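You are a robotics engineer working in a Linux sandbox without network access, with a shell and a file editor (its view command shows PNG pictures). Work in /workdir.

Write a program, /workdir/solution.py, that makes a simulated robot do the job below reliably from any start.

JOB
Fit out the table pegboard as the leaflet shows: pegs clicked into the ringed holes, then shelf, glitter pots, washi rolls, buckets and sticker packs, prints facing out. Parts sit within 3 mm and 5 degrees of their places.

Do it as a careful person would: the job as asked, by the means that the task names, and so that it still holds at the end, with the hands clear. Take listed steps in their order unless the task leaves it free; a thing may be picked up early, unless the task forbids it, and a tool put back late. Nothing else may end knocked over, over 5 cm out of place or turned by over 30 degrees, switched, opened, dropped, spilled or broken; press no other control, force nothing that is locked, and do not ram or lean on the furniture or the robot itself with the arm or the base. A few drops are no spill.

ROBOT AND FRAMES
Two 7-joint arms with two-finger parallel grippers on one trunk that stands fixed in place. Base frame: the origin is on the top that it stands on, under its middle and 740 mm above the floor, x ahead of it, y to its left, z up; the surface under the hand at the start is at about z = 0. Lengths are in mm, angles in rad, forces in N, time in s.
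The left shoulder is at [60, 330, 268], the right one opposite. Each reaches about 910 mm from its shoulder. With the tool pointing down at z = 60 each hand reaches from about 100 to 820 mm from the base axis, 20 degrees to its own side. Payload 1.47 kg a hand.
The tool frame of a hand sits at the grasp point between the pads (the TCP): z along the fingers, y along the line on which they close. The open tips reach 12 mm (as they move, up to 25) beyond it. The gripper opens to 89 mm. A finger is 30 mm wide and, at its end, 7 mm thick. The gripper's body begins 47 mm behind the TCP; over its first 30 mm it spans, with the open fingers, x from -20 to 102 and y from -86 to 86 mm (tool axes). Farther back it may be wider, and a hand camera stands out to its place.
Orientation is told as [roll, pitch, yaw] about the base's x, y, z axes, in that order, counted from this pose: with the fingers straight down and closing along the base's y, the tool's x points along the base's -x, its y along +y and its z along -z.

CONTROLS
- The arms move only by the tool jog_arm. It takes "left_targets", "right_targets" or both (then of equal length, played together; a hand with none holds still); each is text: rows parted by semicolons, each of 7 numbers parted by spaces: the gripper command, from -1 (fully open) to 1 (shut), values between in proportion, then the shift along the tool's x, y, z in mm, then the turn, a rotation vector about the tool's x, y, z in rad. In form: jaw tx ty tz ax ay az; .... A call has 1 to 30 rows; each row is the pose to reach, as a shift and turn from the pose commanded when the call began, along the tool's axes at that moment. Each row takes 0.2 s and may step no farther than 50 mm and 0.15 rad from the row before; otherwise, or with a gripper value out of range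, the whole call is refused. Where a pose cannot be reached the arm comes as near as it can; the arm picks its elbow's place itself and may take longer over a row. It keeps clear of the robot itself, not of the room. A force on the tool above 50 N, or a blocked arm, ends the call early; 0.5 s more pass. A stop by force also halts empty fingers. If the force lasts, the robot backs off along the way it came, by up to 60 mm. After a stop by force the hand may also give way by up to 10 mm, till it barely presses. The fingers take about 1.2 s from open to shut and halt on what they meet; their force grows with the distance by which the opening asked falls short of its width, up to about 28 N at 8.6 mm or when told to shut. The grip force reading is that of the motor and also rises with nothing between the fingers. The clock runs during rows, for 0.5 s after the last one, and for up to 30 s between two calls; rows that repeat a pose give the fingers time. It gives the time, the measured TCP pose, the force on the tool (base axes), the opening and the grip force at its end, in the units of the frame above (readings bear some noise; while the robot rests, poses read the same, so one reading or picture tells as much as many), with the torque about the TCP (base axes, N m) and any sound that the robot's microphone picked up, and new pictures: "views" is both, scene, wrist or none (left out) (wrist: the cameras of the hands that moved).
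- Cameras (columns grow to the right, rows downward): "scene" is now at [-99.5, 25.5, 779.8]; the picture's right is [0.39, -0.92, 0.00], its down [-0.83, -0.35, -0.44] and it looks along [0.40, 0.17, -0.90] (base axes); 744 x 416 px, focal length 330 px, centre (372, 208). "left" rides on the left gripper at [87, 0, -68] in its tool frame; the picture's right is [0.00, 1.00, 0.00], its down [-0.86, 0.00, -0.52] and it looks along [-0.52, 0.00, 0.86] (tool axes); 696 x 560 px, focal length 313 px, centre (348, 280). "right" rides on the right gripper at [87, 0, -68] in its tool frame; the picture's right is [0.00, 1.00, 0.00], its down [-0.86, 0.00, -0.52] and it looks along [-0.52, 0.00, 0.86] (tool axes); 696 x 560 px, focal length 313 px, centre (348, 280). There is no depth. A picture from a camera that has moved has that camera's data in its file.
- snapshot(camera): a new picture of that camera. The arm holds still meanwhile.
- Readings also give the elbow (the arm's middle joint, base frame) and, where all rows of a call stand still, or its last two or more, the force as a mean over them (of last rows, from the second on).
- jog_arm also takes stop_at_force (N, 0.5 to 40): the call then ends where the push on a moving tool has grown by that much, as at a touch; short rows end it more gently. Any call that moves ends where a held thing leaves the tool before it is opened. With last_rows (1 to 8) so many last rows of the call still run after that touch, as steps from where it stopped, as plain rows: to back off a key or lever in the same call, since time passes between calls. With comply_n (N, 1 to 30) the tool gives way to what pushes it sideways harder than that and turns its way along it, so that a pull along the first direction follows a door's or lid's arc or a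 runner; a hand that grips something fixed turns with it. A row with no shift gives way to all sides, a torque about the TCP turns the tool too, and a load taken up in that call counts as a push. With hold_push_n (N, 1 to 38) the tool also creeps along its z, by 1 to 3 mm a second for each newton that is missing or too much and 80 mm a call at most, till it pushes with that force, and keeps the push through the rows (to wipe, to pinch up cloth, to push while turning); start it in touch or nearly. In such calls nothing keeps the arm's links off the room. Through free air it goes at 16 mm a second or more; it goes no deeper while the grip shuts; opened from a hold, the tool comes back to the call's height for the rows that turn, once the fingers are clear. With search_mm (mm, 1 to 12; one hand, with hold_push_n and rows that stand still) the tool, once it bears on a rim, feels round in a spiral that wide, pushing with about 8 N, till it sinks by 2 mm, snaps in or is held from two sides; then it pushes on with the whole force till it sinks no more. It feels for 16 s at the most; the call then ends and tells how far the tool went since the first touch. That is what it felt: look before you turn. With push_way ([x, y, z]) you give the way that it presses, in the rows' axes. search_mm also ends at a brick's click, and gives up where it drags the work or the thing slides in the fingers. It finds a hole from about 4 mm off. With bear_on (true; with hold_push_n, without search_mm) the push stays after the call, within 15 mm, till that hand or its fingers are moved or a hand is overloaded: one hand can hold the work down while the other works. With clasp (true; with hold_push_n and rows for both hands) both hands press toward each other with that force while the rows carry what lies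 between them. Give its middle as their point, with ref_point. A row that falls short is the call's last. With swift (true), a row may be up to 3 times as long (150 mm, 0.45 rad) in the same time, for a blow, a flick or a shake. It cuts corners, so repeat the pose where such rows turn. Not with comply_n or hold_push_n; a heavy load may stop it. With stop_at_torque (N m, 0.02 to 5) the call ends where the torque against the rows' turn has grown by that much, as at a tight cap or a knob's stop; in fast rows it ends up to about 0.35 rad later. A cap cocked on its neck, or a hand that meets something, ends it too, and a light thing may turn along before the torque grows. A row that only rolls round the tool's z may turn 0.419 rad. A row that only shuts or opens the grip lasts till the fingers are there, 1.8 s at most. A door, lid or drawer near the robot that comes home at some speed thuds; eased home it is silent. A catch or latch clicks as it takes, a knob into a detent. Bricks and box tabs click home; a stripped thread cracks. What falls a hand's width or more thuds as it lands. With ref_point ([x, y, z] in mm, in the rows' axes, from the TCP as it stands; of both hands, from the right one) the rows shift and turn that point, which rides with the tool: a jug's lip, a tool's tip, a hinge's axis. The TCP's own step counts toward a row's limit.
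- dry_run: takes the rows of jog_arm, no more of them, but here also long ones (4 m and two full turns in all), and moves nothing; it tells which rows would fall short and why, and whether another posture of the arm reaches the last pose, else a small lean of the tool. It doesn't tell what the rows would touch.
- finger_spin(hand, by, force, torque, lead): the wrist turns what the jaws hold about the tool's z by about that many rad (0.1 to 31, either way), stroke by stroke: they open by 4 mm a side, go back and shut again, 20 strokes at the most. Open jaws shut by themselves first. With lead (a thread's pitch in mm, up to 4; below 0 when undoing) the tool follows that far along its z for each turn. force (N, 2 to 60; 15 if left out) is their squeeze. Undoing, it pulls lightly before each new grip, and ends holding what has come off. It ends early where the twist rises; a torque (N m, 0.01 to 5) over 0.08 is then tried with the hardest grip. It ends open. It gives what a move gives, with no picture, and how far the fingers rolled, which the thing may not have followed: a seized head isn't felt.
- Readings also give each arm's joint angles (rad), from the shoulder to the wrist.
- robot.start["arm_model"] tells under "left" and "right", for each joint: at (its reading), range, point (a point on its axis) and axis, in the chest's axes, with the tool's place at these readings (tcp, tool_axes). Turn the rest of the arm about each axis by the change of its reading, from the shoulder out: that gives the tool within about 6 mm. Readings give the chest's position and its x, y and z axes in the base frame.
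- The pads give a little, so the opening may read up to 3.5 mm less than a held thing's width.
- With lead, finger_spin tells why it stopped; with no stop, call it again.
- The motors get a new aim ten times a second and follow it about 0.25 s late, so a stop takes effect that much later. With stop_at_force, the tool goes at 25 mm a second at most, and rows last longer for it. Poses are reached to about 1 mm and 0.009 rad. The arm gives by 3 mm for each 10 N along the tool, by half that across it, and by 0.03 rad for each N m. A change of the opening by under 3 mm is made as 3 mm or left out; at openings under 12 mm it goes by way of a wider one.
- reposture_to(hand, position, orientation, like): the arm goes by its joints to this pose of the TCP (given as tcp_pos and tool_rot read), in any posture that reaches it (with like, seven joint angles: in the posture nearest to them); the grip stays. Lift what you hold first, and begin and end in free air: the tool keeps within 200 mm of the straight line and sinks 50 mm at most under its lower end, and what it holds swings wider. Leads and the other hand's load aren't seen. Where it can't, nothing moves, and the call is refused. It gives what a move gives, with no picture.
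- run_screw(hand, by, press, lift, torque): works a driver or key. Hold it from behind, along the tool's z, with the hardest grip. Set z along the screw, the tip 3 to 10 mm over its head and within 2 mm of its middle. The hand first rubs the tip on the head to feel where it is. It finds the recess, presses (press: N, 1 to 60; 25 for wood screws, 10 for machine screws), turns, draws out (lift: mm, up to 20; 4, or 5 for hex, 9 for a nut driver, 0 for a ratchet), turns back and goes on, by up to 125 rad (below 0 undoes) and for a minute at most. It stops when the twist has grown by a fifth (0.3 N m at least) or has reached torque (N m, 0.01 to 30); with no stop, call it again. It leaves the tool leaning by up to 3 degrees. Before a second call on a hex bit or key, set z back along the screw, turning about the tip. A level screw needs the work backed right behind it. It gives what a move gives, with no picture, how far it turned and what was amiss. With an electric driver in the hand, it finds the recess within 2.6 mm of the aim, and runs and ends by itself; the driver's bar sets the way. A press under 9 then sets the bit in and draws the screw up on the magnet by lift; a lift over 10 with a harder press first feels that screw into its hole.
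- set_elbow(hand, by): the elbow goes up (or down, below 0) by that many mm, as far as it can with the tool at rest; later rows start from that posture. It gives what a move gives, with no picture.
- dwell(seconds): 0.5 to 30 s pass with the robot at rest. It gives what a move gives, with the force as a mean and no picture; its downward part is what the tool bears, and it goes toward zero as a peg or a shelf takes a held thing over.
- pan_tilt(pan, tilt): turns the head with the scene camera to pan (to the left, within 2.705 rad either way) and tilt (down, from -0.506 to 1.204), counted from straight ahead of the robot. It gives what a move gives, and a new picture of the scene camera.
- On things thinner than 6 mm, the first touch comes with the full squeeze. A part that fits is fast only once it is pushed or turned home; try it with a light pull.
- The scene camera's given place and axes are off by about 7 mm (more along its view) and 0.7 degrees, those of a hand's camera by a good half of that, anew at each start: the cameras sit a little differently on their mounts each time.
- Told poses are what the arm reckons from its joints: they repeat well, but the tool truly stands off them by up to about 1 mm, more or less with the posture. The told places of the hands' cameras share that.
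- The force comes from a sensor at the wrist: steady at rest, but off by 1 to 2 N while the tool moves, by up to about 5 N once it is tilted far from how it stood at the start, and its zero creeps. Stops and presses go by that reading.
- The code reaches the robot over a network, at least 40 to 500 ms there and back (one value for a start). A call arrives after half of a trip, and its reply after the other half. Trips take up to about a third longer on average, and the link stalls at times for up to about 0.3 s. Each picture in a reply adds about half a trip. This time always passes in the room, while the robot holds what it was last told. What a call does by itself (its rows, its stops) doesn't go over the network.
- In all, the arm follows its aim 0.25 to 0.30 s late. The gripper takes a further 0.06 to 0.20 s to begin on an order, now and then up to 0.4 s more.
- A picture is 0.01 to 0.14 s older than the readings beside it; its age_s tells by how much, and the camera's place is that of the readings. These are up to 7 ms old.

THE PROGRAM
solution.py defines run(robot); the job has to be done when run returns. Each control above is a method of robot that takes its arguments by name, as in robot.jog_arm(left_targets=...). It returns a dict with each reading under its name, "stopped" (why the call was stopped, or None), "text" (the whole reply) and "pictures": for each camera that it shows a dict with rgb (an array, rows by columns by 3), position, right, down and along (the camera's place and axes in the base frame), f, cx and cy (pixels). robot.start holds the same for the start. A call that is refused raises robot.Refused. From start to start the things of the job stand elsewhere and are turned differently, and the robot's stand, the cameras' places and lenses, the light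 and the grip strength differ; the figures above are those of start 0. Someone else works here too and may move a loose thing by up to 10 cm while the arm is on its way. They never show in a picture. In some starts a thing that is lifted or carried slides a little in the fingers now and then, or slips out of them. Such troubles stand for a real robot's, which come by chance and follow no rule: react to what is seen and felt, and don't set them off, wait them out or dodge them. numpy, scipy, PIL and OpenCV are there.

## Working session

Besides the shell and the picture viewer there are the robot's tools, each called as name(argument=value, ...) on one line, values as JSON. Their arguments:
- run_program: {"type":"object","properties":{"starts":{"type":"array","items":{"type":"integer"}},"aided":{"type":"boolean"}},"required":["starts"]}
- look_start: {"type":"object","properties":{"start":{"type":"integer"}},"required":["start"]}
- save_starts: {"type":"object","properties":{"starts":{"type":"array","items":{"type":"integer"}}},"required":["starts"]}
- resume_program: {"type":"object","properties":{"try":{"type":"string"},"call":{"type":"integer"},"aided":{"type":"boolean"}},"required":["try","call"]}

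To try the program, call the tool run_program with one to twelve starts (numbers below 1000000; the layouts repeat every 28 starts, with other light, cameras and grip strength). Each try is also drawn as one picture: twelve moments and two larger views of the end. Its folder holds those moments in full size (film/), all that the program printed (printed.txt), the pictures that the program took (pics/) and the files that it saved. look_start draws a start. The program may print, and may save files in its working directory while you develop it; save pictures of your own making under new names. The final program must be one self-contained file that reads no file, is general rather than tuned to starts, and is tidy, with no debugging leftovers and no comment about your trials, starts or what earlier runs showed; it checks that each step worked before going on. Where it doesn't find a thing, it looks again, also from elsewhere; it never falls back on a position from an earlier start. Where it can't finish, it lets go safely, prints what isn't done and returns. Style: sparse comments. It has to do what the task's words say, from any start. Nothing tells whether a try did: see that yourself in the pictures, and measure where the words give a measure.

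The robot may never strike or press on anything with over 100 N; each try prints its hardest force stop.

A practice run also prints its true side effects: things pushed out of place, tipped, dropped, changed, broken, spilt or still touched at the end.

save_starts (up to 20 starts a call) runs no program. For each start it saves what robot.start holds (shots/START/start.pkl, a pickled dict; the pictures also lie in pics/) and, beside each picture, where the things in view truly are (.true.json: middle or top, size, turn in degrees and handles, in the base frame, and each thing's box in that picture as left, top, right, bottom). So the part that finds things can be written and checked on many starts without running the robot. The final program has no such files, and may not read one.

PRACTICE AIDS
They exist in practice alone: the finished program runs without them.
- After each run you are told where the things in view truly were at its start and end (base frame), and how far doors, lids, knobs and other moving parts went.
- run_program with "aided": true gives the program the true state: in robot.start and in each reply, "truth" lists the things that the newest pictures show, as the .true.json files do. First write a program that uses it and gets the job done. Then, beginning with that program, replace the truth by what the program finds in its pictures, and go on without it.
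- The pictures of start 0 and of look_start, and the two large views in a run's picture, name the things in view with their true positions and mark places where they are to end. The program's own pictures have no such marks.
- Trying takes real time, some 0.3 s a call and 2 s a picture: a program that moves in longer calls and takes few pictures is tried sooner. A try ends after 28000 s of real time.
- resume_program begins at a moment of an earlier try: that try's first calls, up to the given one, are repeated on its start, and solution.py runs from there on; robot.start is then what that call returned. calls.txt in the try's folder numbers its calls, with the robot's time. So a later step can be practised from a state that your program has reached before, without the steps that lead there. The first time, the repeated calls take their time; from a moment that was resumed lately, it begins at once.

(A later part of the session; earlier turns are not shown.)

```bash
cd /workdir && for s in 264 271 266; do echo == $s; grep -h '^>>>' runs/033_start$s/log.txt | grep -v orient | cut -c1-170 | tail -32; done
```

```text
== 264
>>>    search [543. 210.] v70l,71l 0.13 [486. 211. 309.] est-true [-227.7  -52.7  293.8] yaw -27 tilt 90
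>>>    search [469. 209.] v72l,73l 0.12 [414. 290.   9.] est-true [-299.6   26.2   -6.3] yaw -27 tilt 90
>>>    hunt cpu 17 t 138 found False
>>>   !trouble it is not to be found seek
>>>   SEEK blue pot #532 fallen True near [469.38 209.56 314.04]
>>>    search [543. 330.] v83l,84l 0.13 [504. 381.  21.] est-true [-209.7  116.9    5.8] yaw -27 tilt 90
>>>    search [543. 270.] v83l,84l 0.12 [533. 201. 289.] est-true [-181.3  -62.6  273.7] yaw -27 tilt 90
>>>    search [543. 210.] v83l,84l 0.13 [536. 205. 284.] est-true [-178.4  -58.8  268.7] yaw -27 tilt 90
>>>    search [469. 209.] v85l,86l 0.12 [407. 282.   8.] est-true [-307.    17.6   -7.2] yaw -27 tilt 90
>>>    hunt cpu 17 t 137 found False
>>>   !trouble it is not to be found seek
>>>   SEEK blue pot #596 fallen True near [469.38 209.56 314.04]
>>>    search [543. 330.] v96l,97l 0.12 [544. 351. 320.] est-true [-170.    87.2  305. ] yaw -27 tilt 90
>>>    search [543. 270.] v96l,97l 0.13 [522. 237. 317.] est-true [-192.   -26.7  302.1] yaw -27 tilt 90
>>>    search [543. 210.] v96l,97l 0.12 [540. 217. 277.] est-true [-174.3  -47.2  261.7] yaw -27 tilt 90
>>>    search [469. 209.] v98l,99l 0.10 [404. 277.  -1.] est-true [-310.4   13.3  -15.9] yaw -27 tilt 90
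>>>    hunt cpu 17 t 157 found False
>>>   !trouble it is not to be found seek
>>> inspect t1472 #660
>>>   check shelf v109l,110l True L0.57 done True off [ 0.7  0.5 -1.4  0.  -1.  -0.1] est-true [-0.2 -1.   0.2] yaw 90 tilt 2
>>>   check gold pot v109l,110l True L0.42 done True off [-1.  -0.6  0.   0.3 -1.   0. ] est-true [-1.6 -0.6 -0.3] yaw 3 tilt 2
>>>   check pink pot v109l,110l True L0.43 done True off [ 1.2  0.1 -0.1  0.1 -1.4  0. ] est-true [ 0.5 -1.  -0.4] yaw 125 tilt 2
>>>   SEEK blue pot #678 fallen True near [469.38 209.56 314.04]
>>>   !trouble it is not to be found seek
>>>   SEEK blue pot #679 fallen True near [469.38 209.56 314.04]
>>>   !trouble it is not to be found seek
>>>   SEEK blue pot #680 fallen True near [469.38 209.56 314.04]
>>>   !trouble it is not to be found seek
>>> FINAL gold pot True est-true [-1.6 -0.6 -0.3] yaw 3 tilt 2
>>> FINAL pink pot True est-true [ 0.5 -1.  -0.4] yaw 125 tilt 2
>>> FINAL blue pot False nopose
>>> END 1529.4 cpu 200 rss 412 board [575.2 129.6 100.1] ['blue pot']
== 271
>>>  place t1299 #517 cost 2.5
>>>   measure v85l,86r L0.76 slide [ 1.7 -0.2 -1.2 -0.   0.9 -0.1] arm [ 0.4 -0.4 -0. ] w 29.9 est-true [ 0.4  0.2 -0.7] yaw -4 tilt 0
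>>>   peck 1 [ 0.5  0.2 -0.9] [ 0.1 -1.6  0.3]
>>>   check blue pot v87l,88r True L0.57 done True off [ 0.6  0.5 -0.9  0.1 -1.9  0. ] est-true [-0.4  0.2  0.2] yaw -3 tilt 1
>>>   SEEK pink pot #536 fallen True near [433.36 547.05 296.23]
>>>    search [493. 582.] v89l,90l 0.14 [449. 591.  22.] est-true [-228.8   -1.7    6.6] yaw -163 tilt 90
>>>    search [493. 522.] v89l,90l 0.11 [497. 522. 279.] est-true [-180.9  -71.5  264.1] yaw -163 tilt 90
>>>    search [494. 462.] v89l,90l 0.11 [495. 470. 308.] est-true [-183.1 -123.   292.9] yaw -163 tilt 90
>>>    search [411. 625.] v91l,92l 0.13 [448. 631.  40.] no truth
>>>    hunt cpu 17 t 138 found False
>>>   !trouble it is not to be found seek
>>>   SEEK pink pot #590 fallen True near [433.36 547.05 296.23]
>>>    search [493. 582.] v102l,103l 0.15 [484. 631.  26.] no truth
>>>    search [493. 522.] v102l,103l 0.11 [488. 501. 277.] no truth
>>>    search [494. 462.] v102l,103l 0.15 [491. 496. 277.] no truth
>>>    search [411. 625.] v104l,105l 0.13 [463. 638.  31.] est-true [-215.2   45.3   16.4] yaw -163 tilt 90
>>>    hunt cpu 16 t 134 found False
>>>   !trouble it is not to be found seek
>>> inspect t1618 #641
>>>   check shelf v115l,116l True L0.61 done True off [ 1.1  1.  -1.3 -0.  -0.2  0.4] est-true [-0.2  0.5  1. ] yaw -90 tilt 1
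>>>   check gold pot v115l,116l True L0.46 done True off [ 0.3 -0.6 -0.  -0.3 -1.9 -0. ] est-true [-0.4 -0.1  0.4] yaw -49 tilt 1
>>>   check blue pot v115l,116l True L0.52 done True off [ 0.9  0.1 -0.5 -1.1 -1.4 -0. ] est-true [ 0.  -0.4 -0. ] yaw -3 tilt 1
>>>   SEEK pink pot #655 fallen True near [433.36 547.05 296.23]
>>>   !trouble it is not to be found seek
>>>   SEEK pink pot #656 fallen True near [433.36 547.05 296.23]
>>>   !trouble it is not to be found seek
>>>   SEEK pink pot #657 fallen True near [433.36 547.05 296.23]
>>>   !trouble it is not to be found seek
>>> FINAL gold pot True est-true [-0.4 -0.1  0.4] yaw -49 tilt 1
>>> FINAL pink pot False nopose
>>> FINAL blue pot True est-true [ 0.  -0.4 -0. ] yaw -3 tilt 1
>>> END 1660.3 cpu 249 rss 450 board [524.8 380.4 100.8] ['pink pot']
== 266
>>>   !trouble no place to look from look
>>>   confirm v106r,107l True L0.64 moved [-1.3  1.  -0.9] est-true [0.  0.7 0. ] yaw -130 tilt 90
>>> pick blue pot t2032 #820 left cost 11.4 p65
>>>   confirm v108l,109l True L0.79 moved [ 0.  -1.3 -0. ] est-true [ 0.1 -0.6 -0. ] yaw -130 tilt 90
>>>   !trouble it is caught fail
>>>   connect left leeway 1000 ok False cpu 3
>>>   !trouble the left arm met something glide
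>>>   !trouble no place to look from look
>>>   confirm v110r,111l True L0.65 moved [-0.5  0.9 -0.4] est-true [-1.1  1.2  0. ] yaw -129 tilt 90
>>>   confirm v110r,111l,112l True L0.69 moved [ 0.6 -1.2 -0. ] est-true [-0.5 -0.  -0. ] yaw -129 tilt 90
>>> pick blue pot t2231 #886 left cost 10.7 p47
>>>   confirm v113l,114l True L0.73 moved [0.9 0.1 0. ] est-true [ 0.4  0.1 -0. ] yaw -129 tilt 90
>>>   !trouble it slipped out of the fingers assure
>>>   DROP blue pot #903 at [-7. 71. 32.] hung False
>>>   SEEK blue pot #903 fallen True near [-6.77 71.45 31.59]
>>>    search [-8. 72.] v115l,116l 0.67 [-5. 73. 15.] est-true [ 1.1  0.1 -0.2] yaw -129 tilt 90
>>>    search [-8. 72.] v115l,116l 0.67 [-5. 73. 15.] est-true [ 1.   0.1 -0.1] yaw -129 tilt 90
>>>    search [-48. -61.] v115l,116l 0.46 [-68. -44.  57.] est-true [ -62.  -117.4   42.2] yaw -129 tilt 90
>>>    search [-5. 73.] v117l,118l 0.70 [-6. 74. 16.] est-true [-0.5  1.3  0.7] yaw -129 tilt 90
>>>    verify 0.70 [ -6.5  74.1  15.   30.6  86.2 -30.6]
>>>    hunt cpu 15 t 98 found True
>>>   confirm v119l,120l True L0.72 moved [ 0.3 -0.6  0. ] est-true [-0.2  0.5  0. ] yaw -129 tilt 90
>>> pick blue pot t2444 #955 left cost 11.1 p47
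>>>   confirm v121l,122l True L0.73 moved [ 0.7  0.2 -0. ] est-true [ 0.5  0.7 -0. ] yaw -129 tilt 90
>>>   !trouble it is caught fail
>>>   confirm v123l,124l True L0.69 moved [-0.9  1.4 -0.4] est-true [-0.1  1.2  0. ] yaw -130 tilt 90
>>>   confirm v123l,124l,125l True L0.72 moved [ 0.1 -0.   0. ] est-true [-0.   1.1  0. ] yaw -130 tilt 90
>>> pick blue pot t2601 #1041 left cost 11.6 p15
>>>   confirm v126l,127l True L0.72 moved [ 0.5 -0.3 -0. ] est-true [ 0.4  0.9 -0. ] yaw -130 tilt 90
>>>   !trouble it is caught fail
>>> Traceback (most recent call last):
>>> END 2634.9 cpu 249 rss 399 board [574.1  80.5  99.7] ['peg 1', 'peg 2', 'peg 3', 'peg 4', 'peg 5', 'peg 8', 'peg 9', 'blue pot', 'black roll', 'pink roll', 'teal roll
```

```bash
cd /workdir && grep -n '^#411 ' runs/033_start267/log.txt | cut -c1-600; n=$(grep -n '^#411 ' runs/033_start267/log.txt | cut -d: -f1); sed -n "$((n-32)),$((n+14))p" runs/033_start267/log.txt | cut -c1-230; grep -l 'other arm\|leant' runs/0[23]*/log.txt | tr '\n' ' '
```

```text
506:#411 jog_arm {'left_targets': 5} t=975.6 ['stops so far: 1, the hardest at 51 N', 'stopped in row 5 (right hand): the force on the tool passed its limit at 51 N (the readings are from after the stop) (hand on the other arm); the commanded pose is now the measured one'] l:[268.1, 149.1, 69.9] F[0.6, 1.2, 0.5] w54.9 q[-0.733, -0.565, 1.707, 2.494, 0.215, 1.114, 2.3]
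#384 dwell {'seconds': 0.5} t=909.4 [] 
#385 dwell {'seconds': 0.5} t=910.6 [] 
#386 snapshot {'camera': 'left'} t=None ['taken'] 
#387 jog_arm {'left_targets': 5} t=912.8 [] l:[346.1, 409.4, 102.0] F[-0.4, 0.8, 0.2] w54.9 q[-1.759, -0.843, 1.583, 2.367, -2.656, -0.744, -2.046]
>>>   confirm v58l,59l True L0.78 moved [-0.4 -0.5 -0. ] est-true [-0.8 -0.6  0. ] yaw 91 tilt 90
#388 jog_arm {'left_targets': 8, 'stop_at_force': 6.0} t=917.1 [] l:[344.9, 444.6, 40.5] F[-0.1, 0.9, 0.4] w54.9 q[-1.99, -0.833, 1.792, 2.403, -2.567, -0.536, -2.135]
#389 jog_arm {'left_targets': 2, 'stop_at_force': 6.0} t=918.2 [] l:[346.0, 447.4, 36.7] F[-0.1, 0.7, 0.3] w54.9 q[-2.018, -0.82, 1.808, 2.403, -2.56, -0.518, -2.149]
#390 jog_arm {'left_targets': 3} t=920.0 [] l:[345.9, 447.4, 36.9] F[-0.1, 0.6, 0.5] w44.1 q[-2.016, -0.82, 1.808, 2.403, -2.562, -0.518, -2.149]
#391 jog_arm {'left_targets': 5, 'stop_at_force': 4} t=921.7 [] l:[345.9, 446.8, 55.1] F[-0.3, 0.7, 0.2] w44.1 q[-1.969, -0.822, 1.744, 2.396, -2.592, -0.571, -2.133]
#392 jog_arm {'left_targets': 3} t=923.1 [] l:[345.2, 447.7, 97.3] F[-0.2, 0.7, -0.1] w44.1 q[-1.876, -0.798, 1.593, 2.381, -2.67, -0.667, -2.129]
>>>  set_down t923 #392 cost 2.5
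#393 jog_arm {'left_targets': 14} t=927.2 [] l:[461.4, 343.4, 100.4] F[0.0, 0.7, -0.2] w44.1 q[-1.429, -0.75, 1.419, 2.595, -1.871, -0.218, -1.382]
#394 reposture_to {'hand': 'left', 'position': [461.58994241412637, 344.22168790965713, 101.67269477624791], 'orientation': [0.6703641325627235, -0.37669986093078767, -0.48022546266348304], 'like': [-1.4452923455216817, -0.7280757
#395 jog_arm {'left_targets': 30} t=935.2 [] l:[454.8, 245.7, 154.0] F[-0.3, 0.7, 0.1] w44.1 q[-0.831, -0.661, 1.405, 2.637, -0.536, 0.548, 0.791]
#396 jog_arm {'left_targets': 13} t=938.5 [] l:[342.7, 184.9, 112.2] F[0.0, 0.9, 0.4] w44.1 q[-0.628, -0.714, 1.466, 2.578, 0.152, 0.939, 1.672]
#397 reposture_to {'hand': 'left', 'position': [342.62212906025377, 184.86351888293376, 111.3494042123059], 'orientation': [-0.1210188039416491, 0.6293363114303485, -2.099508029130689], 'like': [-0.5865873023790233, -0.51406489972
#398 jog_arm {'left_targets': 8} t=942.1 [] l:[273.9, 151.6, 92.8] F[-0.4, 0.8, 0.4] w44.1 q[-0.511, -0.552, 1.449, 2.559, 0.215, 1.084, 2.227]
#399 dwell {'seconds': 0.5} t=943.3 [] 
#400 snapshot {'camera': 'left'} t=None ['taken'] 
>>>   !trouble no place to look from look
#401 jog_arm {'right_targets': 30} t=953.1 [] r:[185.5, -87.4, 148.5] F[0.3, -0.2, -1.5] w34.3 q[-0.014, 0.094, 0.44, 2.494, 0.735, 1.553, -0.361]
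#402 jog_arm {'right_targets': 30} t=960.0 [] r:[269.8, 14.5, 89.5] F[-0.1, -0.7, -2.3] w34.3 q[-0.056, 0.168, 0.639, 2.831, 2.171, 1.121, 1.234]
#403 jog_arm {'right_targets': 4} t=961.5 [] r:[280.3, 10.5, 103.6] F[-0.1, -0.8, -2.5] w34.3 q[-0.099, 0.161, 0.632, 2.845, 2.164, 1.197, 1.456]
#404 reposture_to {'hand': 'right', 'position': [279.18673214267227, 10.832148733688086, 104.0197238851718], 'orientation': [1.3675617676642444, -0.20049398620024306, -0.05593978896085772], 'like': [-0.8558664511793551, 0.64429296
#405 jog_arm {'right_targets': 6} t=965.3 [] r:[268.7, 13.1, 104.7] F[-0.4, -0.9, -2.6] w34.3 q[-0.895, 0.773, 1.319, 2.8, 2.145, 0.672, 1.335]
#406 dwell {'seconds': 0.5} t=966.5 [] 
#407 snapshot {'camera': 'right'} t=None ['taken'] 
>>>   measure v60l,61r L0.72 slide [-0.3 -0.   0.3  0.   0.   0. ] arm [0. 0. 0.] w 44.1 est-true [-0.1 -0.2 -0.4] yaw 90 tilt 90
#408 jog_arm {'left_targets': 7, 'stop_at_force': 4} t=970.9 [] l:[273.2, 151.8, 31.5] F[-0.2, 0.8, 0.1] w44.1 q[-0.803, -0.539, 1.798, 2.59, 0.276, 0.887, 2.257]
#409 jog_arm {'left_targets': 2, 'stop_at_force': 4} t=972.0 ["stopped in row 2 (left hand): the force on the tool changed by as much as was asked; the commanded pose now lies on the row's line, as far along as the tool got"] l:[2
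>>>   feel stopped #409 stopped in row 2 (left hand): the force on the tool changed by as much [-0.4  0.4  3.6] [0.  0.9 1.4]
#410 jog_arm {'left_targets': 3} t=973.8 [] l:[273.4, 151.9, 30.9] F[-0.5, 0.9, 0.3] w54.9 q[-0.805, -0.539, 1.801, 2.59, 0.279, 0.883, 2.255]
#411 jog_arm {'left_targets': 5} t=975.6 ['stops so far: 1, the hardest at 51 N', 'stopped in row 5 (right hand): the force on the tool passed its limit at 51 N (the readings are from after the stop) (hand on the other arm); the c
>>>   connect right leeway 1000 ok False cpu 7
#412 jog_arm {'right_targets': 2} t=986.1 ['stops so far: 1, the hardest at 51 N'] r:[300.0, 7.1, 131.8] F[0.0, -0.9, -2.9] w33.9 q[-1.002, 0.78, 1.37, 2.775, 2.019, 0.696, 1.365]
#413 jog_arm {'right_targets': 9, 'stop_at_force': 10.0} t=990.7 ['stops so far: 1, the hardest at 51 N'] r:[379.2, -11.2, 180.5] F[0.0, -1.0, -2.9] w33.9 q[-1.138, 0.735, 1.457, 2.669, 1.887, 0.738, 1.319]
#414 jog_arm {'right_targets': 30} t=997.4 ['stops so far: 1, the hardest at 51 N'] r:[302.6, -698.3, 369.2] F[-0.1, 0.3, -0.9] w33.9 q[-1.866, -0.073, 0.716, 1.696, 0.271, 1.599, 1.339]
#415 jog_arm {'right_targets': 8} t=999.8 ['stops so far: 1, the hardest at 51 N'] r:[168.5, -731.4, 459.2] F[0.5, 0.2, -0.5] w33.9 q[-2.058, -0.208, 0.625, 1.553, 0.131, 1.71, 1.262]
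#416 jog_arm {'right_targets': 2} t=1000.9 ['stops so far: 1, the hardest at 51 N'] r:[171.7, -732.8, 457.1] F[0.3, 0.7, -0.7] w33.9 q[-2.053, -0.192, 0.635, 1.545, 0.12, 1.714, 1.267]
#417 jog_arm {'left_targets': 30} t=1007.9 ['stops so far: 1, the hardest at 51 N'] l:[303.1, 145.0, 74.9] F[-0.1, 0.6, 0.5] w54.9 q[-1.122, -0.058, 1.962, 2.503, -0.283, 1.014, -0.766]
#418 jog_arm {'left_targets': 8} t=1010.2 ['stops so far: 1, the hardest at 51 N'] l:[311.5, 144.4, 76.1] F[-0.2, 0.6, 0.4] w54.9 q[-1.131, -0.042, 1.944, 2.503, -0.293, 0.993, -1.583]
#419 reposture_to {'hand': 'left', 'position': [311.6237101296369, 144.8824412429273, 76.51887167307984], 'orientation': [0.4018368968466099, -0.20412248060588012, 0.501013952234122], 'like': [-0.7764506592713992, -0.4702898227808
#420 jog_arm {'left_targets': 5} t=1013.4 ['stops so far: 1, the hardest at 51 N'] l:[314.1, 145.1, 76.8] F[0.2, 0.5, 0.7] w54.9 q[-0.784, -0.337, 1.597, 2.515, 0.054, 0.949, -2.103]
#421 jog_arm {'left_targets': 1} t=1015.0 ['stops so far: 1, the hardest at 51 N'] l:[314.1, 145.1, 76.8] F[0.1, 0.6, 0.7] w88.9 q[-0.784, -0.337, 1.597, 2.515, 0.054, 0.949, -2.103]
#422 dwell {'seconds': 0.5} t=1016.2 ['stops so far: 1, the hardest at 51 N'] 
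#423 snapshot {'camera': 'left'} t=None ['taken'] 
#424 jog_arm {'left_targets': 13} t=1020.1 ['stops so far: 1, the hardest at 51 N'] l:[285.2, 167.8, 85.4] F[-0.1, 0.7, 0.7] w88.9 q[-0.853, -0.648, 1.55, 2.47, 0.471, 1.243, -1.152]
runs/025_start100/log.txt runs/025_start86/log.txt runs/025_start98/log.txt runs/026_start115/log.txt runs/027_start155/log.txt runs/027_start158/log.txt runs/027_start161/log.txt runs/027_start165/log.txt runs/028_start169/log.txt runs/028_start171/log.txt runs/028_start174/log.txt runs/028_start182/log.txt runs/030_start211/log.txt runs/030_start215/log.txt runs/033_start267/log.txt 
```

```bash
cd /workdir && wc -l parts/*.py && cat parts/20_arm.py
```

```text
   104 parts/10_geom.py
   202 parts/20_arm.py
   333 parts/30_rig.py
   131 parts/40_shapes.py
   186 parts/45_kinds.py
   315 parts/50_sight.py
   194 parts/60_eyes.py
   270 parts/70_stock.py
   177 parts/75_hunt.py
   232 parts/80_plan.py
   469 parts/90_job.py
  2613 total
# ---------------------------------------------------------------- arm model

SHOULDER = {h: np.array([60.0, 330.0 * SIDE[h], 268.0]) for h in HANDS}
JOINT_SIGN = {"left": np.array([-1.0, 1, -1, 1, -1, 1, -1]), "right": np.ones(7)}
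JOINT_LOW = np.array([-3.054, -2.024, -3.054, -0.052, -3.054, -1.0, -3.054])
JOINT_HIGH = np.array([3.054, 2.059, 3.054, 2.96, 3.054, 3.106, 3.054])
UPPER_ARM, FOREARM, WRIST = np.array([[52.5, 0, 293.0], [-77.5, 0, 342.5], [-76.0, 0, 246.8]])
FLANGE = np.diag([-1.0, -1.0, 1.0])
JOINT_STIFFNESS = np.array([2200, 1450, 800, 800, 1450, 1450, 800.0])
FULL_OPEN = 89.0

UPPER_BALLS = np.array([[0, 0, 0, 110], [0, 0, 90, 62], [0, 0, 170, 60], [20, 0, 235, 66], [52.5, 0, 293, 82]], float)
KEEP_OUT = np.array([[52.5 * f, 0, 293 * f, 124] for f in np.linspace(0, 1, 6)])
FORE_BALLS = np.array([[-55, 0, 65, 64], [-77.5, 0, 135, 54], [-77.5, 0, 190, 54], [-77.5, 0, 245, 62],
                       [-77.5, 0, 295, 68], [-77.5, 0, 342.5, 70]], float)
WRIST_BALLS = np.array([[0, 44, 0, 52], [0, -44, 0, 52], [-38, 0, 0, 52], [-76, 0, 0, 52], [-76, 0, 45, 52], [-76, 0, 80, 48]], float)


def about(axis, angle):
    angle = np.asarray(angle, float)
    i, j = (axis + 1) % 3, (axis + 2) % 3
    R = np.zeros(angle.shape + (3, 3))
    R[..., axis, axis] = 1
    R[..., i, i] = R[..., j, j] = np.cos(angle)
    R[..., j, i] = np.sin(angle)
    R[..., i, j] = -np.sin(angle)
    return R


def links(hand, q):
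    """Frames of the upper arm, forearm, wrist and tool."""
    q = np.asarray(q, float) * JOINT_SIGN[hand]
    F = np.zeros((4,) + q.shape[:-1] + (4, 4))
    F[..., 3, 3] = 1
    R, P = F[..., :3, :3], F[..., :3, 3]
    R[0] = about(2, q[..., 0]) @ about(1, q[..., 1]) @ about(2, q[..., 2])
    R[1] = R[0] @ about(1, q[..., 3])
    R[2] = R[1] @ about(2, q[..., 4]) @ about(1, q[..., 5])
    R[3] = R[2] @ about(2, q[..., 6]) @ FLANGE
    P[0] = SHOULDER[hand]
    for i, link in enumerate((UPPER_ARM, FOREARM, WRIST)):
        P[i + 1] = P[i] + R[i] @ link
    return F


def jacobian(hand, Q):
    F = links(hand, Q)
    R, P = F[..., :3, :3], F[..., :3, 3]
    second = about(2, Q[:, 0] * JOINT_SIGN[hand][0])[:, :, 1]
    axes = np.stack([second * 0 + Z, second, R[0, :, :, 2], R[0, :, :, 1], R[1, :, :, 2], R[2, :, :, 1], R[2, :, :, 2]], 1)
    axes = axes * JOINT_SIGN[hand][:, None]
    lever = P[3][:, None] - np.swapaxes(P[[0, 0, 0, 1, 2, 2, 3]], 0, 1)
    return np.swapaxes(np.concatenate([np.cross(axes, lever) / 1000, axes], 2), 1, 2), F[3]


def nimbleness(hand, Q):
    """Zero for a posture in which there is a way that the tool can't move."""
    J = jacobian(hand, Q)[0]
    return np.sqrt(np.maximum(np.linalg.eigvalsh(J @ np.swapaxes(J, 1, 2))[:, 0], 0))


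def give(hand, q, force):
    """How far the arm yields to a force on the tool."""
    J = jacobian(hand, q[None])[0][0, :3]
    return 1000 * J @ (J.T @ force / JOINT_STIFFNESS)


def unlike(hand, a, b):
    """About the angle by which two postures differ; joints that stand in line may make up for each other."""
    return norm((links(hand, a) - links(hand, b))[:3, ..., :3, :3], axis=(-1, -2)).max(0) / np.sqrt(2)


def joint_room(Q):
    return np.minimum(Q - JOINT_LOW, JOINT_HIGH - Q).min(-1)


def postures(hand, T, count=60):
    """Joint angles that reach T, sampled over the last joint."""
    q7 = np.linspace(JOINT_LOW[6], JOINT_HIGH[6], count)
    R6 = T[:3, :3] @ FLANGE @ about(2, -q7)
    reach = T[:3, 3] - R6 @ WRIST - SHOULDER[hand]
    a, b = norm(UPPER_ARM), norm(FOREARM)
    bend = ((reach ** 2).sum(1) - a * a - b * b) / (2 * a * b)
    q4 = np.arccos(np.clip(bend, -1, 1)) + np.arcsin(UPPER_ARM[0] / a) - np.arcsin(FOREARM[0] / b)
    in4 = about(1, -q4) @ UPPER_ARM + FOREARM
    in6 = np.einsum("nji,nj->ni", R6, reach)
    sine = -in6[:, 1] / in4[:, 0]
    ok = (abs(bend) < 0.96) & (abs(sine) < 1)
    q7, R6, q4, in4, in6, sine = (v[ok] for v in (q7, R6, q4, in4, in6, sine))
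    found = []
    for q5 in (np.arcsin(sine), wrap(np.pi - np.arcsin(sine))):
        q6 = wrap(np.arctan2(in4[:, 0] * np.cos(q5), in4[:, 2]) - np.arctan2(in6[:, 0], in6[:, 2]))
        R = R6 @ about(1, -q6) @ about(2, -q5) @ about(1, -q4)
        for s in (1, -1):
            found.append(np.stack([np.arctan2(s * R[:, 1, 2], s * R[:, 0, 2]), s * np.arccos(np.clip(R[:, 2, 2], -1, 1)),
                                   np.arctan2(s * R[:, 2, 1], -s * R[:, 2, 0]), q4, q5, q6, q7], 1))
    Q = np.vstack(found) * JOINT_SIGN[hand]
    return Q[joint_room(Q) > 0.1]


def follow(hand, Q, path):
    """Postures along a tool path when the joints move least, from each of Q, and how far each gets."""
    Q, track, good = np.array(Q, float), [], []
    least = np.minimum(joint_room(Q) - 0.01, 0.06)
    for goal in path:
        ok = True
        for _ in range(2):
            J, T = jacobian(hand, Q)
            error = np.hstack([(goal[:3, 3] - T[:, :3, 3]) / 1000, rotvec_of(goal[:3, :3] @ np.swapaxes(T[:, :3, :3], 1, 2))])
            Jt = np.swapaxes(J, 1, 2)
            step = (Jt @ np.linalg.solve(J @ Jt + 1e-6 * np.eye(6), error[..., None]))[..., 0]
            Q = Q + np.clip(step, -0.5, 0.5)
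            ok = ok & (abs(step).max(1) < 0.4)
        good.append(ok & (joint_room(Q) > least) & (norm(error[:, :3], axis=1) < 0.004) & (Q[:, 3] > 0.6))
        track.append(Q)
    return np.stack(track, 1), np.logical_and.accumulate(np.stack(good, 1), 1)


def fingertip(opening):
    return np.interp(opening, [40, 58, 75, 89], [25, 22, 17.5, 12])


def hand_balls(opening):
    """The gripper as balls (x, y, z, radius) in the tool frame."""
    tip, half = fingertip(opening), opening / 2
    knuckle = np.array([np.interp(opening, [0, 22, 58, 89], v) for v in ([43, 53, 67, 78], [-45, -50, -57, -67])])
    pivot = np.array([half + 9, tip - 45])
    balls = []
    for s in (1, -1):
        balls += [(x, s * (half + 3.5), tip - d, 3.5) for x in (-12, -6, 0, 6, 12) for d in (3, 9)]
        balls += [(x, s * (half + 6.5), tip - d, 6.5) for x in (-9, 0, 9) for d in (17, 26, 35)]
        for f in (0, 0.35, 0.7, 1):
            y, z = pivot + (knuckle - pivot) * f
            balls += [(x, s * y, z, 9) for x in (-6, 6)]
        balls += [(x, s * y, -56, 10) for x in (-12, 7, 25) for y in (14, 42)]
        balls += [(6, s * 24, -78, 32), (2, s * 17, -110, 39), (0, s * 13, -140, 40)]
        balls += [(-49, s * 7, z, 16.5) for z in (-89, -108)]
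    balls += [(92, 0, -78, 22.5), (70, 0, -92, 9), (55, 0, -102, 9)]
    return np.array(balls, float)


def placed(T, balls):
    centres = apply(T, balls[:, :3])
    return np.concatenate([centres, np.broadcast_to(balls[:, 3:], centres.shape[:-1] + (1,))], -1)


def arm_balls(F):
    upper, fore, wrist = (placed(T, balls) for T, balls in zip(F, (UPPER_BALLS, FORE_BALLS, WRIST_BALLS)))
    wrist[..., :2, :3] -= 20 * F[1][..., None, :3, 2]
    return [upper, fore, wrist]


def ball_gap(a, b):
    return (norm(a[..., :, None, :3] - b[..., None, :, :3], axis=-1) - a[..., :, None, 3] - b[..., None, :, 3]).min((-1, -2))


def box(T, size):
    return T, np.array(size, float) / 2, False


def drum(T, diameter, height):
    return T, np.array([diameter, diameter, height], float) / 2, True


def clearance(balls, solids):
    """Least distance from a set of balls (or each of several sets) to boxes and drums."""
    least = np.full(balls.shape[:-2], 200.0)
    low, high = (balls[..., :3] - balls[..., 3:]).reshape(-1, 3).min(0), (balls[..., :3] + balls[..., 3:]).reshape(-1, 3).max(0)
    for T, half, is_round in solids:
        extent = abs(T[:3, :3]) @ half + 60
        if (T[:3, 3] - extent > high).any() or (T[:3, 3] + extent < low).any():
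            continue
        local = (balls[..., :3] - T[:3, 3]) @ T[:3, :3]
        a, b, c = local[..., 0], local[..., 1], abs(local[..., 2]) - half[2]
        if is_round:
            a = b = np.sqrt(a * a + b * b) - half[0]
            outside = np.maximum(a, 0) ** 2 + np.maximum(c, 0) ** 2
        else:
            a, b = abs(a) - half[0], abs(b) - half[1]
            outside = np.maximum(a, 0) ** 2 + np.maximum(b, 0) ** 2 + np.maximum(c, 0) ** 2
        distance = np.sqrt(outside) + np.minimum(np.maximum(np.maximum(a, b), c), 0)
        least = np.minimum(least, (distance - balls[..., 3]).min(-1))
    return least


def cast(origins, rays, solids, margin=0.0):
    """How far each ray goes before it meets one of the solids."""
    origins, rays = np.broadcast_arrays(origins, rays)
    depth = np.full(rays.shape[:-1], 1e4)
    for T, half, is_round in solids:
        start, way, half = (origins - T[:3, 3]) @ T[:3, :3], rays @ T[:3, :3] + 1e-7, half + margin
        middle, span = -start / way, half / abs(way)
        if is_round:
            flat = (way[..., :2] ** 2).sum(-1, keepdims=True)
            middle[..., :2] = -(start * way)[..., :2].sum(-1, keepdims=True) / flat
            inside = half[0] ** 2 - ((start + way * middle)[..., :2] ** 2).sum(-1, keepdims=True)
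            span[..., :2] = np.sqrt(np.maximum(inside, 0) / flat)
        near, far = np.maximum((middle - span).max(-1), 0), (middle + span).min(-1)
        depth = np.where(near < far, np.minimum(depth, near), depth)
    return depth
```

```bash
cd /workdir && cat parts/90_job.py
```

```text
# ---------------------------------------------------------------- the job

Hold = namedtuple("Hold", "hand part grasp")
STEADY = np.array([1.5, 0.8, 1.5, 0.01, 0.02, 0.01])
SLIDING = np.array([4, 0.5, 4, 0.012, 0.12, 0.012])
HANGING = np.array([4, 1.5, 1.5, 0.05, 0.05, 0.07])
DROOPING = np.array([6, 3, 4, 0.1, 0.1, 0.1])
TIPPED = np.array([7, 7, 3, 0.3, 0.3, 1.5])
TOUCH, SQUEEZE, NUDGE, CLICK, PRESS = 6.0, 12.0, 9.0, 18.0, 26.0
PECKS = np.vstack([0 * Z, 1.6 * ring_of(6), 3.0 * ring_of(12)])
THREADS = [0 * Y, 2.5 * Y, -2.5 * Y, 2.5 * Z, -2.5 * Z]


class Job:
    def __init__(self, robot):
        self.rig = Rig(robot)
        self.eyes = Eyes(self.rig)
        self.stock = Stock(self.rig, self.eyes)
        self.planner = Planner(self.rig, self.stock)
        self.hold = None

    # ---- holding

    def keep(self, hand, part, grasp):
        self.hold = Hold(hand, part, grasp)
        self.rig.load[hand] = placed(inv(grasp.pose), part.kind.load)
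        part.socket, part.hung, part.fallen = None, False, False
        self.stock.note(part, None)

    def held_pose(self):
        return self.rig.tool(self.hold.hand) @ inv(self.hold.grasp.pose)

    def grips(self, hand, grasp):
        return max(grasp.width - 4.5, 0.8) < self.rig.opening(hand) < grasp.width + 3.5

    def assure(self):
        if not self.grips(self.hold.hand, self.hold.grasp):
            raise Trouble("it slipped out of the fingers")

    def let_go(self):
        self.assure()
        hand, part, grasp = self.hold
        self.stock.note(part, self.held_pose())
        self.rig.jog(hand, opening=grasp.gape, rest=3)
        self.hold, self.rig.load[hand] = None, NO_LOAD

    def leave(self):
        """Lets go of a part that rests on the table, and draws back."""
        hand, part, _ = self.hold
        self.let_go()
        part.fallen = True
        self.rig.jog(hand, [back(self.rig.tool(hand), APPROACH)], step=15)

    def lose(self, part, position):
        part.last_seen, part.socket, part.doubted = position, None, []
        part.fallen, part.hung, part.done = True, False, False
        self.stock.note(part, None)

    def recover(self):
        """After a trouble: a part that has left the fingers is on its place, if it was near, or else on the table."""
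        self.rig.call("dwell", seconds=1.0)
        if self.hold and not self.grips(self.hold.hand, self.hold.grasp):
            (hand, part, grasp), pose = self.hold, self.held_pose()
            self.hold, self.rig.load[hand] = None, NO_LOAD
            self.lose(part, pose[:3, 3])
            if gap(pose, self.stock.goal(part))[0] < 45:
                part.hung, part.fallen = True, False
                self.stock.note(part, self.stock.goal(part))
                self.rig.jog(hand, opening=grasp.gape, rest=2)
                self.feel(hand, [back(self.rig.tool(hand), 40)])

    # ---- going up to things

    def fail(self, hand, T, why):
        self.planner.failed.append((hand, T))
        raise Trouble(why)

    def approach(self, move, opening=None, alone=True):
        if alone:
            self.rig.make_way(move.hand)
        if opening is not None:
            self.rig.jog(move.hand, opening=opening)
        try:
            self.rig.travel(move.hand, move.first, move.path[0])
        except Trouble as trouble:
            self.fail(move.hand, move.path[0], str(trouble))

    def clear_for(self, hand, part, grasp, path, margin=-0.5):
        """Makes sure that the hand can go along a path, if need be by parking the other."""
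        rig, balls = self.rig, hand_balls(grasp.gape)
        if rig.hand_room(line(path), balls, [part.name]).min() < margin:
            raise Trouble("the way to it is not clear")
        if not rig.can_follow(hand, path, balls):
            rig.park(OTHER[hand])
        if not rig.can_follow(hand, path, balls, -6):
            self.fail(hand, path[0], "the arm can't follow")

    def feel(self, hand, path, force=TOUCH):
        """Goes along a path and tells whether something stopped it; the last bit is a move of its own, which makes it exact."""
        *way, before, end = [self.rig.tool(hand), *path]
        nearly = blend(end, before, min(4 / (gap(before, end)[0] + 0.1), 0.5))
        legs = [*way, before, nearly][1:], [end]
        return any(self.rig.jog(hand, leg, step=12, rest=1, stop_at_force=force) for leg in legs) or gap(self.rig.tool(hand), end)[0] > 3

    def seize(self, hand, grasp, before, at):
        rig = self.rig
        if not self.feel(hand, [blend(at, before, 0.66), at]) or gap(rig.tool(hand), at)[0] < (3 if grasp.cost < MAKESHIFT else 5):
            rig.jog(hand, opening=grasp.width - SQUEEZE, rest=3)
            if self.grips(hand, grasp):
                return
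        rig.jog(hand, opening=grasp.gape, rest=2)
        rig.jog(hand, [before], step=15)
        self.fail(hand, at, "the fingers missed it")

    # ---- looking at the work

    def watch(self, hand, part, pose, twice=True):
        """Views of a part at the fingers by this hand and the other; and what takes true poses to those this arm tells."""
        solids = self.rig.room(("floors", "surroundings", part.name))
        points = apply(pose, part.kind.edges[::len(part.kind.edges) // 12, :3])
        views = [self.eyes.view(hand), twice and self.eyes.look_across(hand, points, solids)]
        views = list(filter(None, views))
        errors = [self.eyes.anchor(view, self.stock.hiders(part) + part.kind.at(pose)) for view in views]
        return views, errors[0]

    def measure(self, views, error):
        """Finds how the part lies in the fingers."""
        self.assure()
        hand, part, grasp = self.hold
        tool, swing = inv(error) @ self.rig.tool(hand), 1 if part.misses or part.kind in (PEG, SHELF, PACK) else 0.25
        spreads = STEADY, SLIDING * (1, 1, 1, 1, swing, 1), SLIDING * (3, 1, 3, 1, 2 * swing, 1)
        hiders = self.stock.hiders() + self.rig.solids["board"]
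        pose = retrace(part.kind, part.colour, tool @ inv(grasp.pose), views, spreads, tool, hiders)
        if part.kind is SHELF:
            slid = [relocate(SHELF, part.colour, pose @ shift(x * X), views, SLIDING * (2, 1, 2, 1, 1, 1), tool, hiders)[1] for x in both(30, 60)]
            scores = outline_score(SHELF, np.array([pose, *slid]), views, hiders)
            if scores.max() > max(scores[0] + 0.1, 0.4):
                pose = slid[scores.argmax() - 1]
        self.keep(hand, part, grasp._replace(pose=inv(pose) @ tool))

    def slid(self, view, error):
        hand, part, grasp = self.hold
        tool = inv(error) @ self.rig.tool(hand)
        pose = fit(part.kind, tool @ inv(grasp.pose), [view], SLIDING / 8, tool, (1.5, 1, 0.8))
        likely, other = relocate(part.kind, part.colour, pose, [view], SLIDING, tool)
        distance, angle = gap(part.kind.aligned(other, pose), pose)
        return distance > 2.5 or angle > 3 * DEG or likely > likeness(part.kind, part.colour, pose[None], [view])[0] + 0.08

    def examine(self):
        """Looks at the held part, a peg only where in doubt; returns what takes true poses to those that the arm tells."""
        hand, part, _ = self.hold
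        if part.kind is PEG and not part.misses:
            (view,), error = self.watch(hand, part, self.held_pose(), False)
            if not self.slid(view, error):
                return error
        views, error = self.watch(hand, part, self.held_pose())
        self.measure(views, error)
        if part.kind is POT and self.stock.shelf.hung:
            shelf, hiders = self.stock.shelf, self.stock.hiders(self.stock.shelf) + POT.at(self.held_pose())
            seen = fit(SHELF, shelf.pose, views, (1, 1, 0.3, 0.004, 0.004, 0.004), shelf.pose, (2, 1.2, 0.8), hiders)
            self.stock.note(shelf, seen)
        return error

    def check(self, part, views):
        """Finds a part on the board and, save for a peg, judges whether it is in its place; False where it is not to be seen."""
        stock, goal = self.stock, self.stock.goal(part)
        spread = DROOPING if part.kind is PEG else HANGING
        likely, pose = relocate(part.kind, part.colour, part.pose, views, spread, self.eyes.board, stock.hiders(part))
        part.done = False
        if likely < part.kind.sure - 0.15:
            return False
        if part.kind is POT and relocate(POT, part.colour, goal @ ON_SIDE, views, TIPPED, solids=stock.hiders(part), count=2500)[0] > likely + 0.04:
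            return False
        stock.note(part, part.kind.aligned(pose, goal))
        if part.kind is PEG:
            return True
        miss, angle = (part.pose - goal)[:3, 3] @ self.eyes.board[:3, :3], gap(part.pose, goal)[1]
        limits, turned = ((4, 4, 3), 6) if part.kind is POT else ((2.1, 3, 3), 3.4) if part.mends < 2 else ((2.8, 3, 3), 4.6)
        part.done, part.trouble = (abs(miss) < limits).all() and angle < turned * DEG, "it is off its place"
        return True

    # ---- the steps

    def pick(self, part, plan):
        rig, stock, hand, grasp = self.rig, self.stock, plan.hand, plan.grasp
        self.approach(plan.move, grasp.gape)
        views = list(filter(None, [self.eyes.view(hand), part.socket is None and self.eyes.look_beside(hand)]))
        if not stock.confirm(part, views):
            if part.fallen or part.kind is PEG or not stock.find(part, views, part.pose[:3, 3], 130, 0.08):
                stock.doubt(part)
                stock.seek(part)
            raise Trouble("it was not where it had been")
        stock.review(views, part.fallen)
        before, at, lifted = path = self.planner.pick_paths(part, grasp)[plan.move.index]
        self.clear_for(hand, part, grasp, path, BRUSH - 1 if part.fallen else -0.5)
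        stock.doubt(part)
        self.seize(hand, grasp, before, at)
        snag = 4 if part.fallen else BUMP
        self.keep(hand, part, grasp)
        if rig.jog(hand, [blend(at, lifted, 0.3)], step=4, stop_at_force=snag):
            self.assure()
            rig.jog(hand, [at], step=4)
            self.leave()
            self.fail(hand, at, "it is caught")
        if rig.jog(hand, [lifted], step=15):
            raise Trouble(rig.now["stopped"])

    def slide(self, part, move):
        rig, hand, (before, start, end, _) = self.rig, move.hand, move.path
        self.approach(move, 0)
        self.planner.failed.append((hand, start))
        self.lose(part, (part.pose + end - start)[:3, 3])
        self.feel(hand, [blend(start, before, 0.4), shift(3 * Z) @ start], 4)
        tool = rig.tool(hand)
        if gap(tool, start)[0] < 9:
            rig.jog(hand, [tool] * 5 + [shift((end - start)[:3, 3]) @ tool], step=4, hold_push_n=4, push_way=(-tool[2, :3]).tolist())
            rig.jog(hand, [shift(5 * Z) @ rig.tool(hand)], step=4)
        self.feel(hand, [back(rig.tool(hand), 40)])

    def place(self, move):
        hand, part, _ = self.hold
        self.approach(move)
        path = self.examine() @ self.planner.place_paths(part, self.hold.grasp)[move.index]
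        distance, angle = gap(path[0], self.rig.tool(hand))
        if distance < 12 and angle < 8 * DEG:
            self.put_on(path)

    def put_on(self, path):
        rig, (hand, part, grasp) = self.rig, self.hold
        self.clear_for(hand, part, grasp, path)
        clicks = rig.clicks
        {PEG: self.seat, POT: self.peck}.get(part.kind, self.thread)(hand, *path[:-1])
        self.let_go()
        self.stock.note(part, self.stock.goal(part))
        part.hung = True
        rig.jog(hand, [back(rig.tool(hand), WITHDRAW)], step=12)
        if part.kind is PEG:
            part.done, part.trouble = rig.clicks > clicks, "it has not clicked in"
        else:
            self.check(part, self.watch(hand, part, part.pose)[0])

    def back_out(self, hand, path, why):
        self.assure()
        self.hold.part.misses += 1
        self.rig.jog(hand, path, step=8)
        raise Trouble(why)

    def push(self, hand, force):
        """Pushes straight at the board and lets up. The arm yields aslant; a side force from that would jam a peg."""
        rig, inward, tool = self.rig, self.eyes.board[:3, 0], self.rig.tool(hand)
        way = unit(give(hand, rig.joints(hand), force * inward) + 3 * inward)
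        rig.jog(hand, rest=15, hold_push_n=force * way @ inward, push_way=(way @ tool[:3, :3]).tolist())
        reached = rig.tool(hand)
        rig.jog(hand, [shift(give(hand, rig.joints(hand), rig.force(hand))) @ reached], step=3, rest=2)
        return reached

    def seat(self, hand, before, goal):
        """Finds the hole and clicks the peg in; one that is held from the side would slip, and is only set in."""
        rig, inward, clicks = self.rig, self.eyes.board[:3, 0], self.rig.clicks
        force = CLICK if inward @ goal[:3, 2] > 0.6 else NUDGE
        self.feel(hand, [before, shift(-inward * 21) @ goal])
        self.assure()
        rig.jog(hand, rest=3, hold_push_n=force, search_mm=4, push_way=(inward @ goal[:3, :3]).tolist())
        self.assure()
        if rig.clicks == clicks and 0 < (goal - rig.tool(hand))[:3, 3] @ inward < 10:
            self.push(hand, force + 2)
        if rig.clicks == clicks:
            part = self.hold.part
            part.misses += 1
            error = self.examine()
            short = (inv(error) @ self.held_pose() - self.stock.goal(part))[:3, 3] @ self.eyes.board[:3, :3]
            if short[0] < -11 or norm(short[1:]) > 4:
                self.back_out(hand, [shift(-inward * 30) @ rig.tool(hand)], "the hole was not found")

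    def peck(self, hand, *path):
        """Tries spots round the goal till the pot sinks into its recess."""
        rig, (*entry, goal), heights = self.rig, path, []

        def lower(offset):
            aim, raised = shift(offset) @ goal, shift(10 * Z) @ rig.tool(hand)
            rig.jog(hand, [raised, shift((raised - aim)[2, 3] * Z) @ aim], step=4, rest=1)
            rig.jog(hand, [shift(-10 * Z) @ aim], step=2, rest=1, stop_at_force=2.5)
            self.assure()
            return (rig.tool(hand) - goal)[2, 3]

        for offset in PECKS if not self.feel(hand, entry) else ():
            heights.append(lower(offset))
            if heights[0] < 2.5 or heights[-1] < max(heights) - 7:
                return
            if heights[-1] > min(heights) + 7 and lower(PECKS[np.argmin(heights)]) < max(heights) - 7:
                return
        self.back_out(hand, [shift(20 * Z) @ rig.tool(hand)], "the recess was not found")

    def thread(self, hand, *path):
        """Takes the part in over its peg and lowers it."""
        *entry, goal = path
        for offset in THREADS:
            way = [shift(self.eyes.board[:3, :3] @ offset) @ T for T in entry]
            if not self.feel(hand, way):
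                self.feel(hand, [goal], 4)
                return
            self.assure()
            self.rig.jog(hand, way[:1], step=8)
        self.back_out(hand, entry[:1], "it does not go over the peg")

    def press(self, part, plan):
        """Pushes a peg home with the shut fingers."""
        rig, hand, board, clicks = self.rig, plan.hand, self.eyes.board[:3, :3], self.rig.clicks
        self.approach(plan.move, 0)
        views, error = self.watch(hand, part, part.pose)
        if self.check(part, views) and not self.stock.pressable(part):
            return
        before, home = error @ plan.move.path
        part.mends += 1
        touched = self.feel(hand, [before, shift(board[:, 0] * 4) @ home])
        if touched:
            depth, *aside = (self.push(hand, PRESS + 3 * min(part.mends, 3)) - home)[:3, 3] @ board
            part.done = rig.clicks > clicks or part.mends > 1 and -2 < depth < 3 and norm(aside) < 5
        rig.jog(hand, [before], step=12)
        if not touched:
            self.lose(part, part.pose[:3, 3])

    def mend(self, part, plan):
        """Looks closely at a part on the board, and sets it right where it is off."""
        hand, grasp = plan.hand, plan.grasp
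        self.approach(plan.move, grasp.gape)
        views, error = self.watch(hand, part, part.pose)
        if not self.check(part, views):
            return self.lose(part, part.pose[:3, 3])
        if not part.done:
            part.mends += 1
            before, at, raised, *_ = path = error @ self.planner.mend_paths(part, grasp)[plan.move.index]
            self.clear_for(hand, part, grasp, path)
            self.seize(hand, grasp, before, at)
            self.keep(hand, part, grasp)
            self.feel(hand, [raised])
            self.put_on(self.examine() @ self.planner.place_paths(part, self.hold.grasp)[plan.move.index][-3:])

    def hand_over(self, meeting):
        rig, (giver, part, _) = self.rig, self.hold
        taker = OTHER[giver]
        self.approach(meeting.give)
        self.approach(meeting.take, meeting.grasp.gape, alone=False)
        self.measure([self.eyes.view(hand) for hand in HANDS], np.eye(4))
        at = self.held_pose() @ meeting.grasp.pose
        self.seize(taker, meeting.grasp, back(at, APPROACH), at)
        rig.jog(giver, opening=self.hold.grasp.gape, rest=3)
        rig.load[giver] = NO_LOAD
        self.keep(taker, part, meeting.grasp)
        rig.jog(giver, [back(rig.tool(giver), WITHDRAW)], step=15)

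    def set_down(self, move):
        hand, part, grasp = self.hold
        self.approach(move)
        at = self.examine() @ move.path[1] @ inv(grasp.pose) @ self.hold.grasp.pose
        self.feel(hand, [shift(30 * Z) @ at, shift(-(LEEWAY + 4) * Z) @ at], 4)
        self.leave()

    def carry_on(self):
        planner, (hand, part, grasp) = self.planner, self.hold
        move = planner.placing(hand, part, grasp)
        if move:
            return self.place(move)
        move = planner.relay(hand, part, grasp, planner.placers(part)) or planner.staging(hand, part, grasp)
        if not move:
            raise Trouble("no way to take it on")
        return (self.hand_over if isinstance(move, Meeting) else self.set_down)(move)

    def uncover(self, part):
        """Draws a part that can't be picked up into the open, or takes up a thing that is in the way."""
        part.shifts += 1
        move = self.planner.sliding(part)
        if move:
            return self.slide(part, move)
        other = self.planner.hindrance(part)
        plan = other and self.planner.setting_aside(other)
        if not plan:
            raise Impasse("the hands can't get at it")
        self.pick(other, plan)

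    def fetching(self, part):
        if part.kind is POT and part.fallen:
            self.stock.orient(part)
        return self.planner.fetching(part)

    def advance(self, part):
        """Takes the part one step nearer to its place."""
        if self.hold:
            return self.carry_on() if self.hold.part is part else self.put_away()
        if part.pose is None:
            return self.stock.seek(part)
        plan = self.planner.mending(part) if part.hung else self.fetching(part)
        if not plan and not part.hung and not part.fallen:
            self.stock.seek(part)
            plan = self.fetching(part)
        if not plan and not part.hung and part.shifts < 8:
            return self.uncover(part)
        if not plan:
            raise Impasse("the hands can't get at it")
        return (self.pick if not part.hung else self.mend if plan.grasp.width else self.press)(part, plan)

    def put_away(self):
        """Frees the hand: the part goes on a free spot, or else straight down."""
        for careful in (True, True, False):
            if self.hold is None:
                return
            try:
                move = careful and self.planner.staging(*self.hold)
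                if move:
                    self.set_down(move)
                elif not careful:
                    hand, height = self.hold.hand, self.held_pose()[2, 3]
                    self.feel(hand, [shift(-height * Z) @ self.rig.tool(hand)])
                    self.hold.part.fallen = True
                    self.let_go()
                    self.rig.jog(hand, [shift(height * Z) @ self.rig.tool(hand)])
            except Trouble:
                self.recover()

    def work_on(self, part, patient):
        enough = min(part.troubles + 5, 15)
        for _ in range(16):
            if part.done or part.troubles >= enough or patient and self.stock.hemmed_in(part):
                break
            try:
                self.advance(part)
            except Trouble as trouble:
                part.troubles, part.trouble = part.troubles + 1, str(trouble)
                self.recover()
                if isinstance(trouble, Impasse):
                    break
        self.put_away()

    def fit_out(self):
        for kind, patient in itertools.product((PEG, SHELF, POT, ROLL, BUCKET, PACK), (True, False, False)):
            for part in self.stock.of(kind):
                if all(need.hung for need in part.needs):
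                    self.work_on(part, patient)

    def inspect(self):
        """Looks over both halves of the board; what seems amiss is no longer taken as done."""
        stock, eyes = self.stock, self.eyes
        for column in (1, 5):
            target = apply(eyes.board, hole(column, 1.4) - 30 * X)
            views = list(filter(None, (eyes.look_from(target, (24, 12, 38), 330, (a, a - 15, a + 15)) for a in (150, 210))))
            for view in views:
                eyes.anchor(view, stock.hiders())
            for part in stock.parts:
                if views and part.done and part.kind is not PEG and abs(part.pose[1, 3] - target[1]) < 2 * PITCH:
                    part.mends = max(part.mends, 2)
                    self.check(part, views)


def run(robot):
    job = Job(robot)
    try:
        job.stock.survey()
        job.fit_out()
        job.inspect()
        job.fit_out()
        for hand in HANDS:
            job.rig.make_way(hand)
    except Trouble as trouble:
        print(f"Stopped: {trouble}.")
    for part in job.stock.parts:
        if not part.done:
            print(f"Not done: {part.name} ({part.trouble}).")
```

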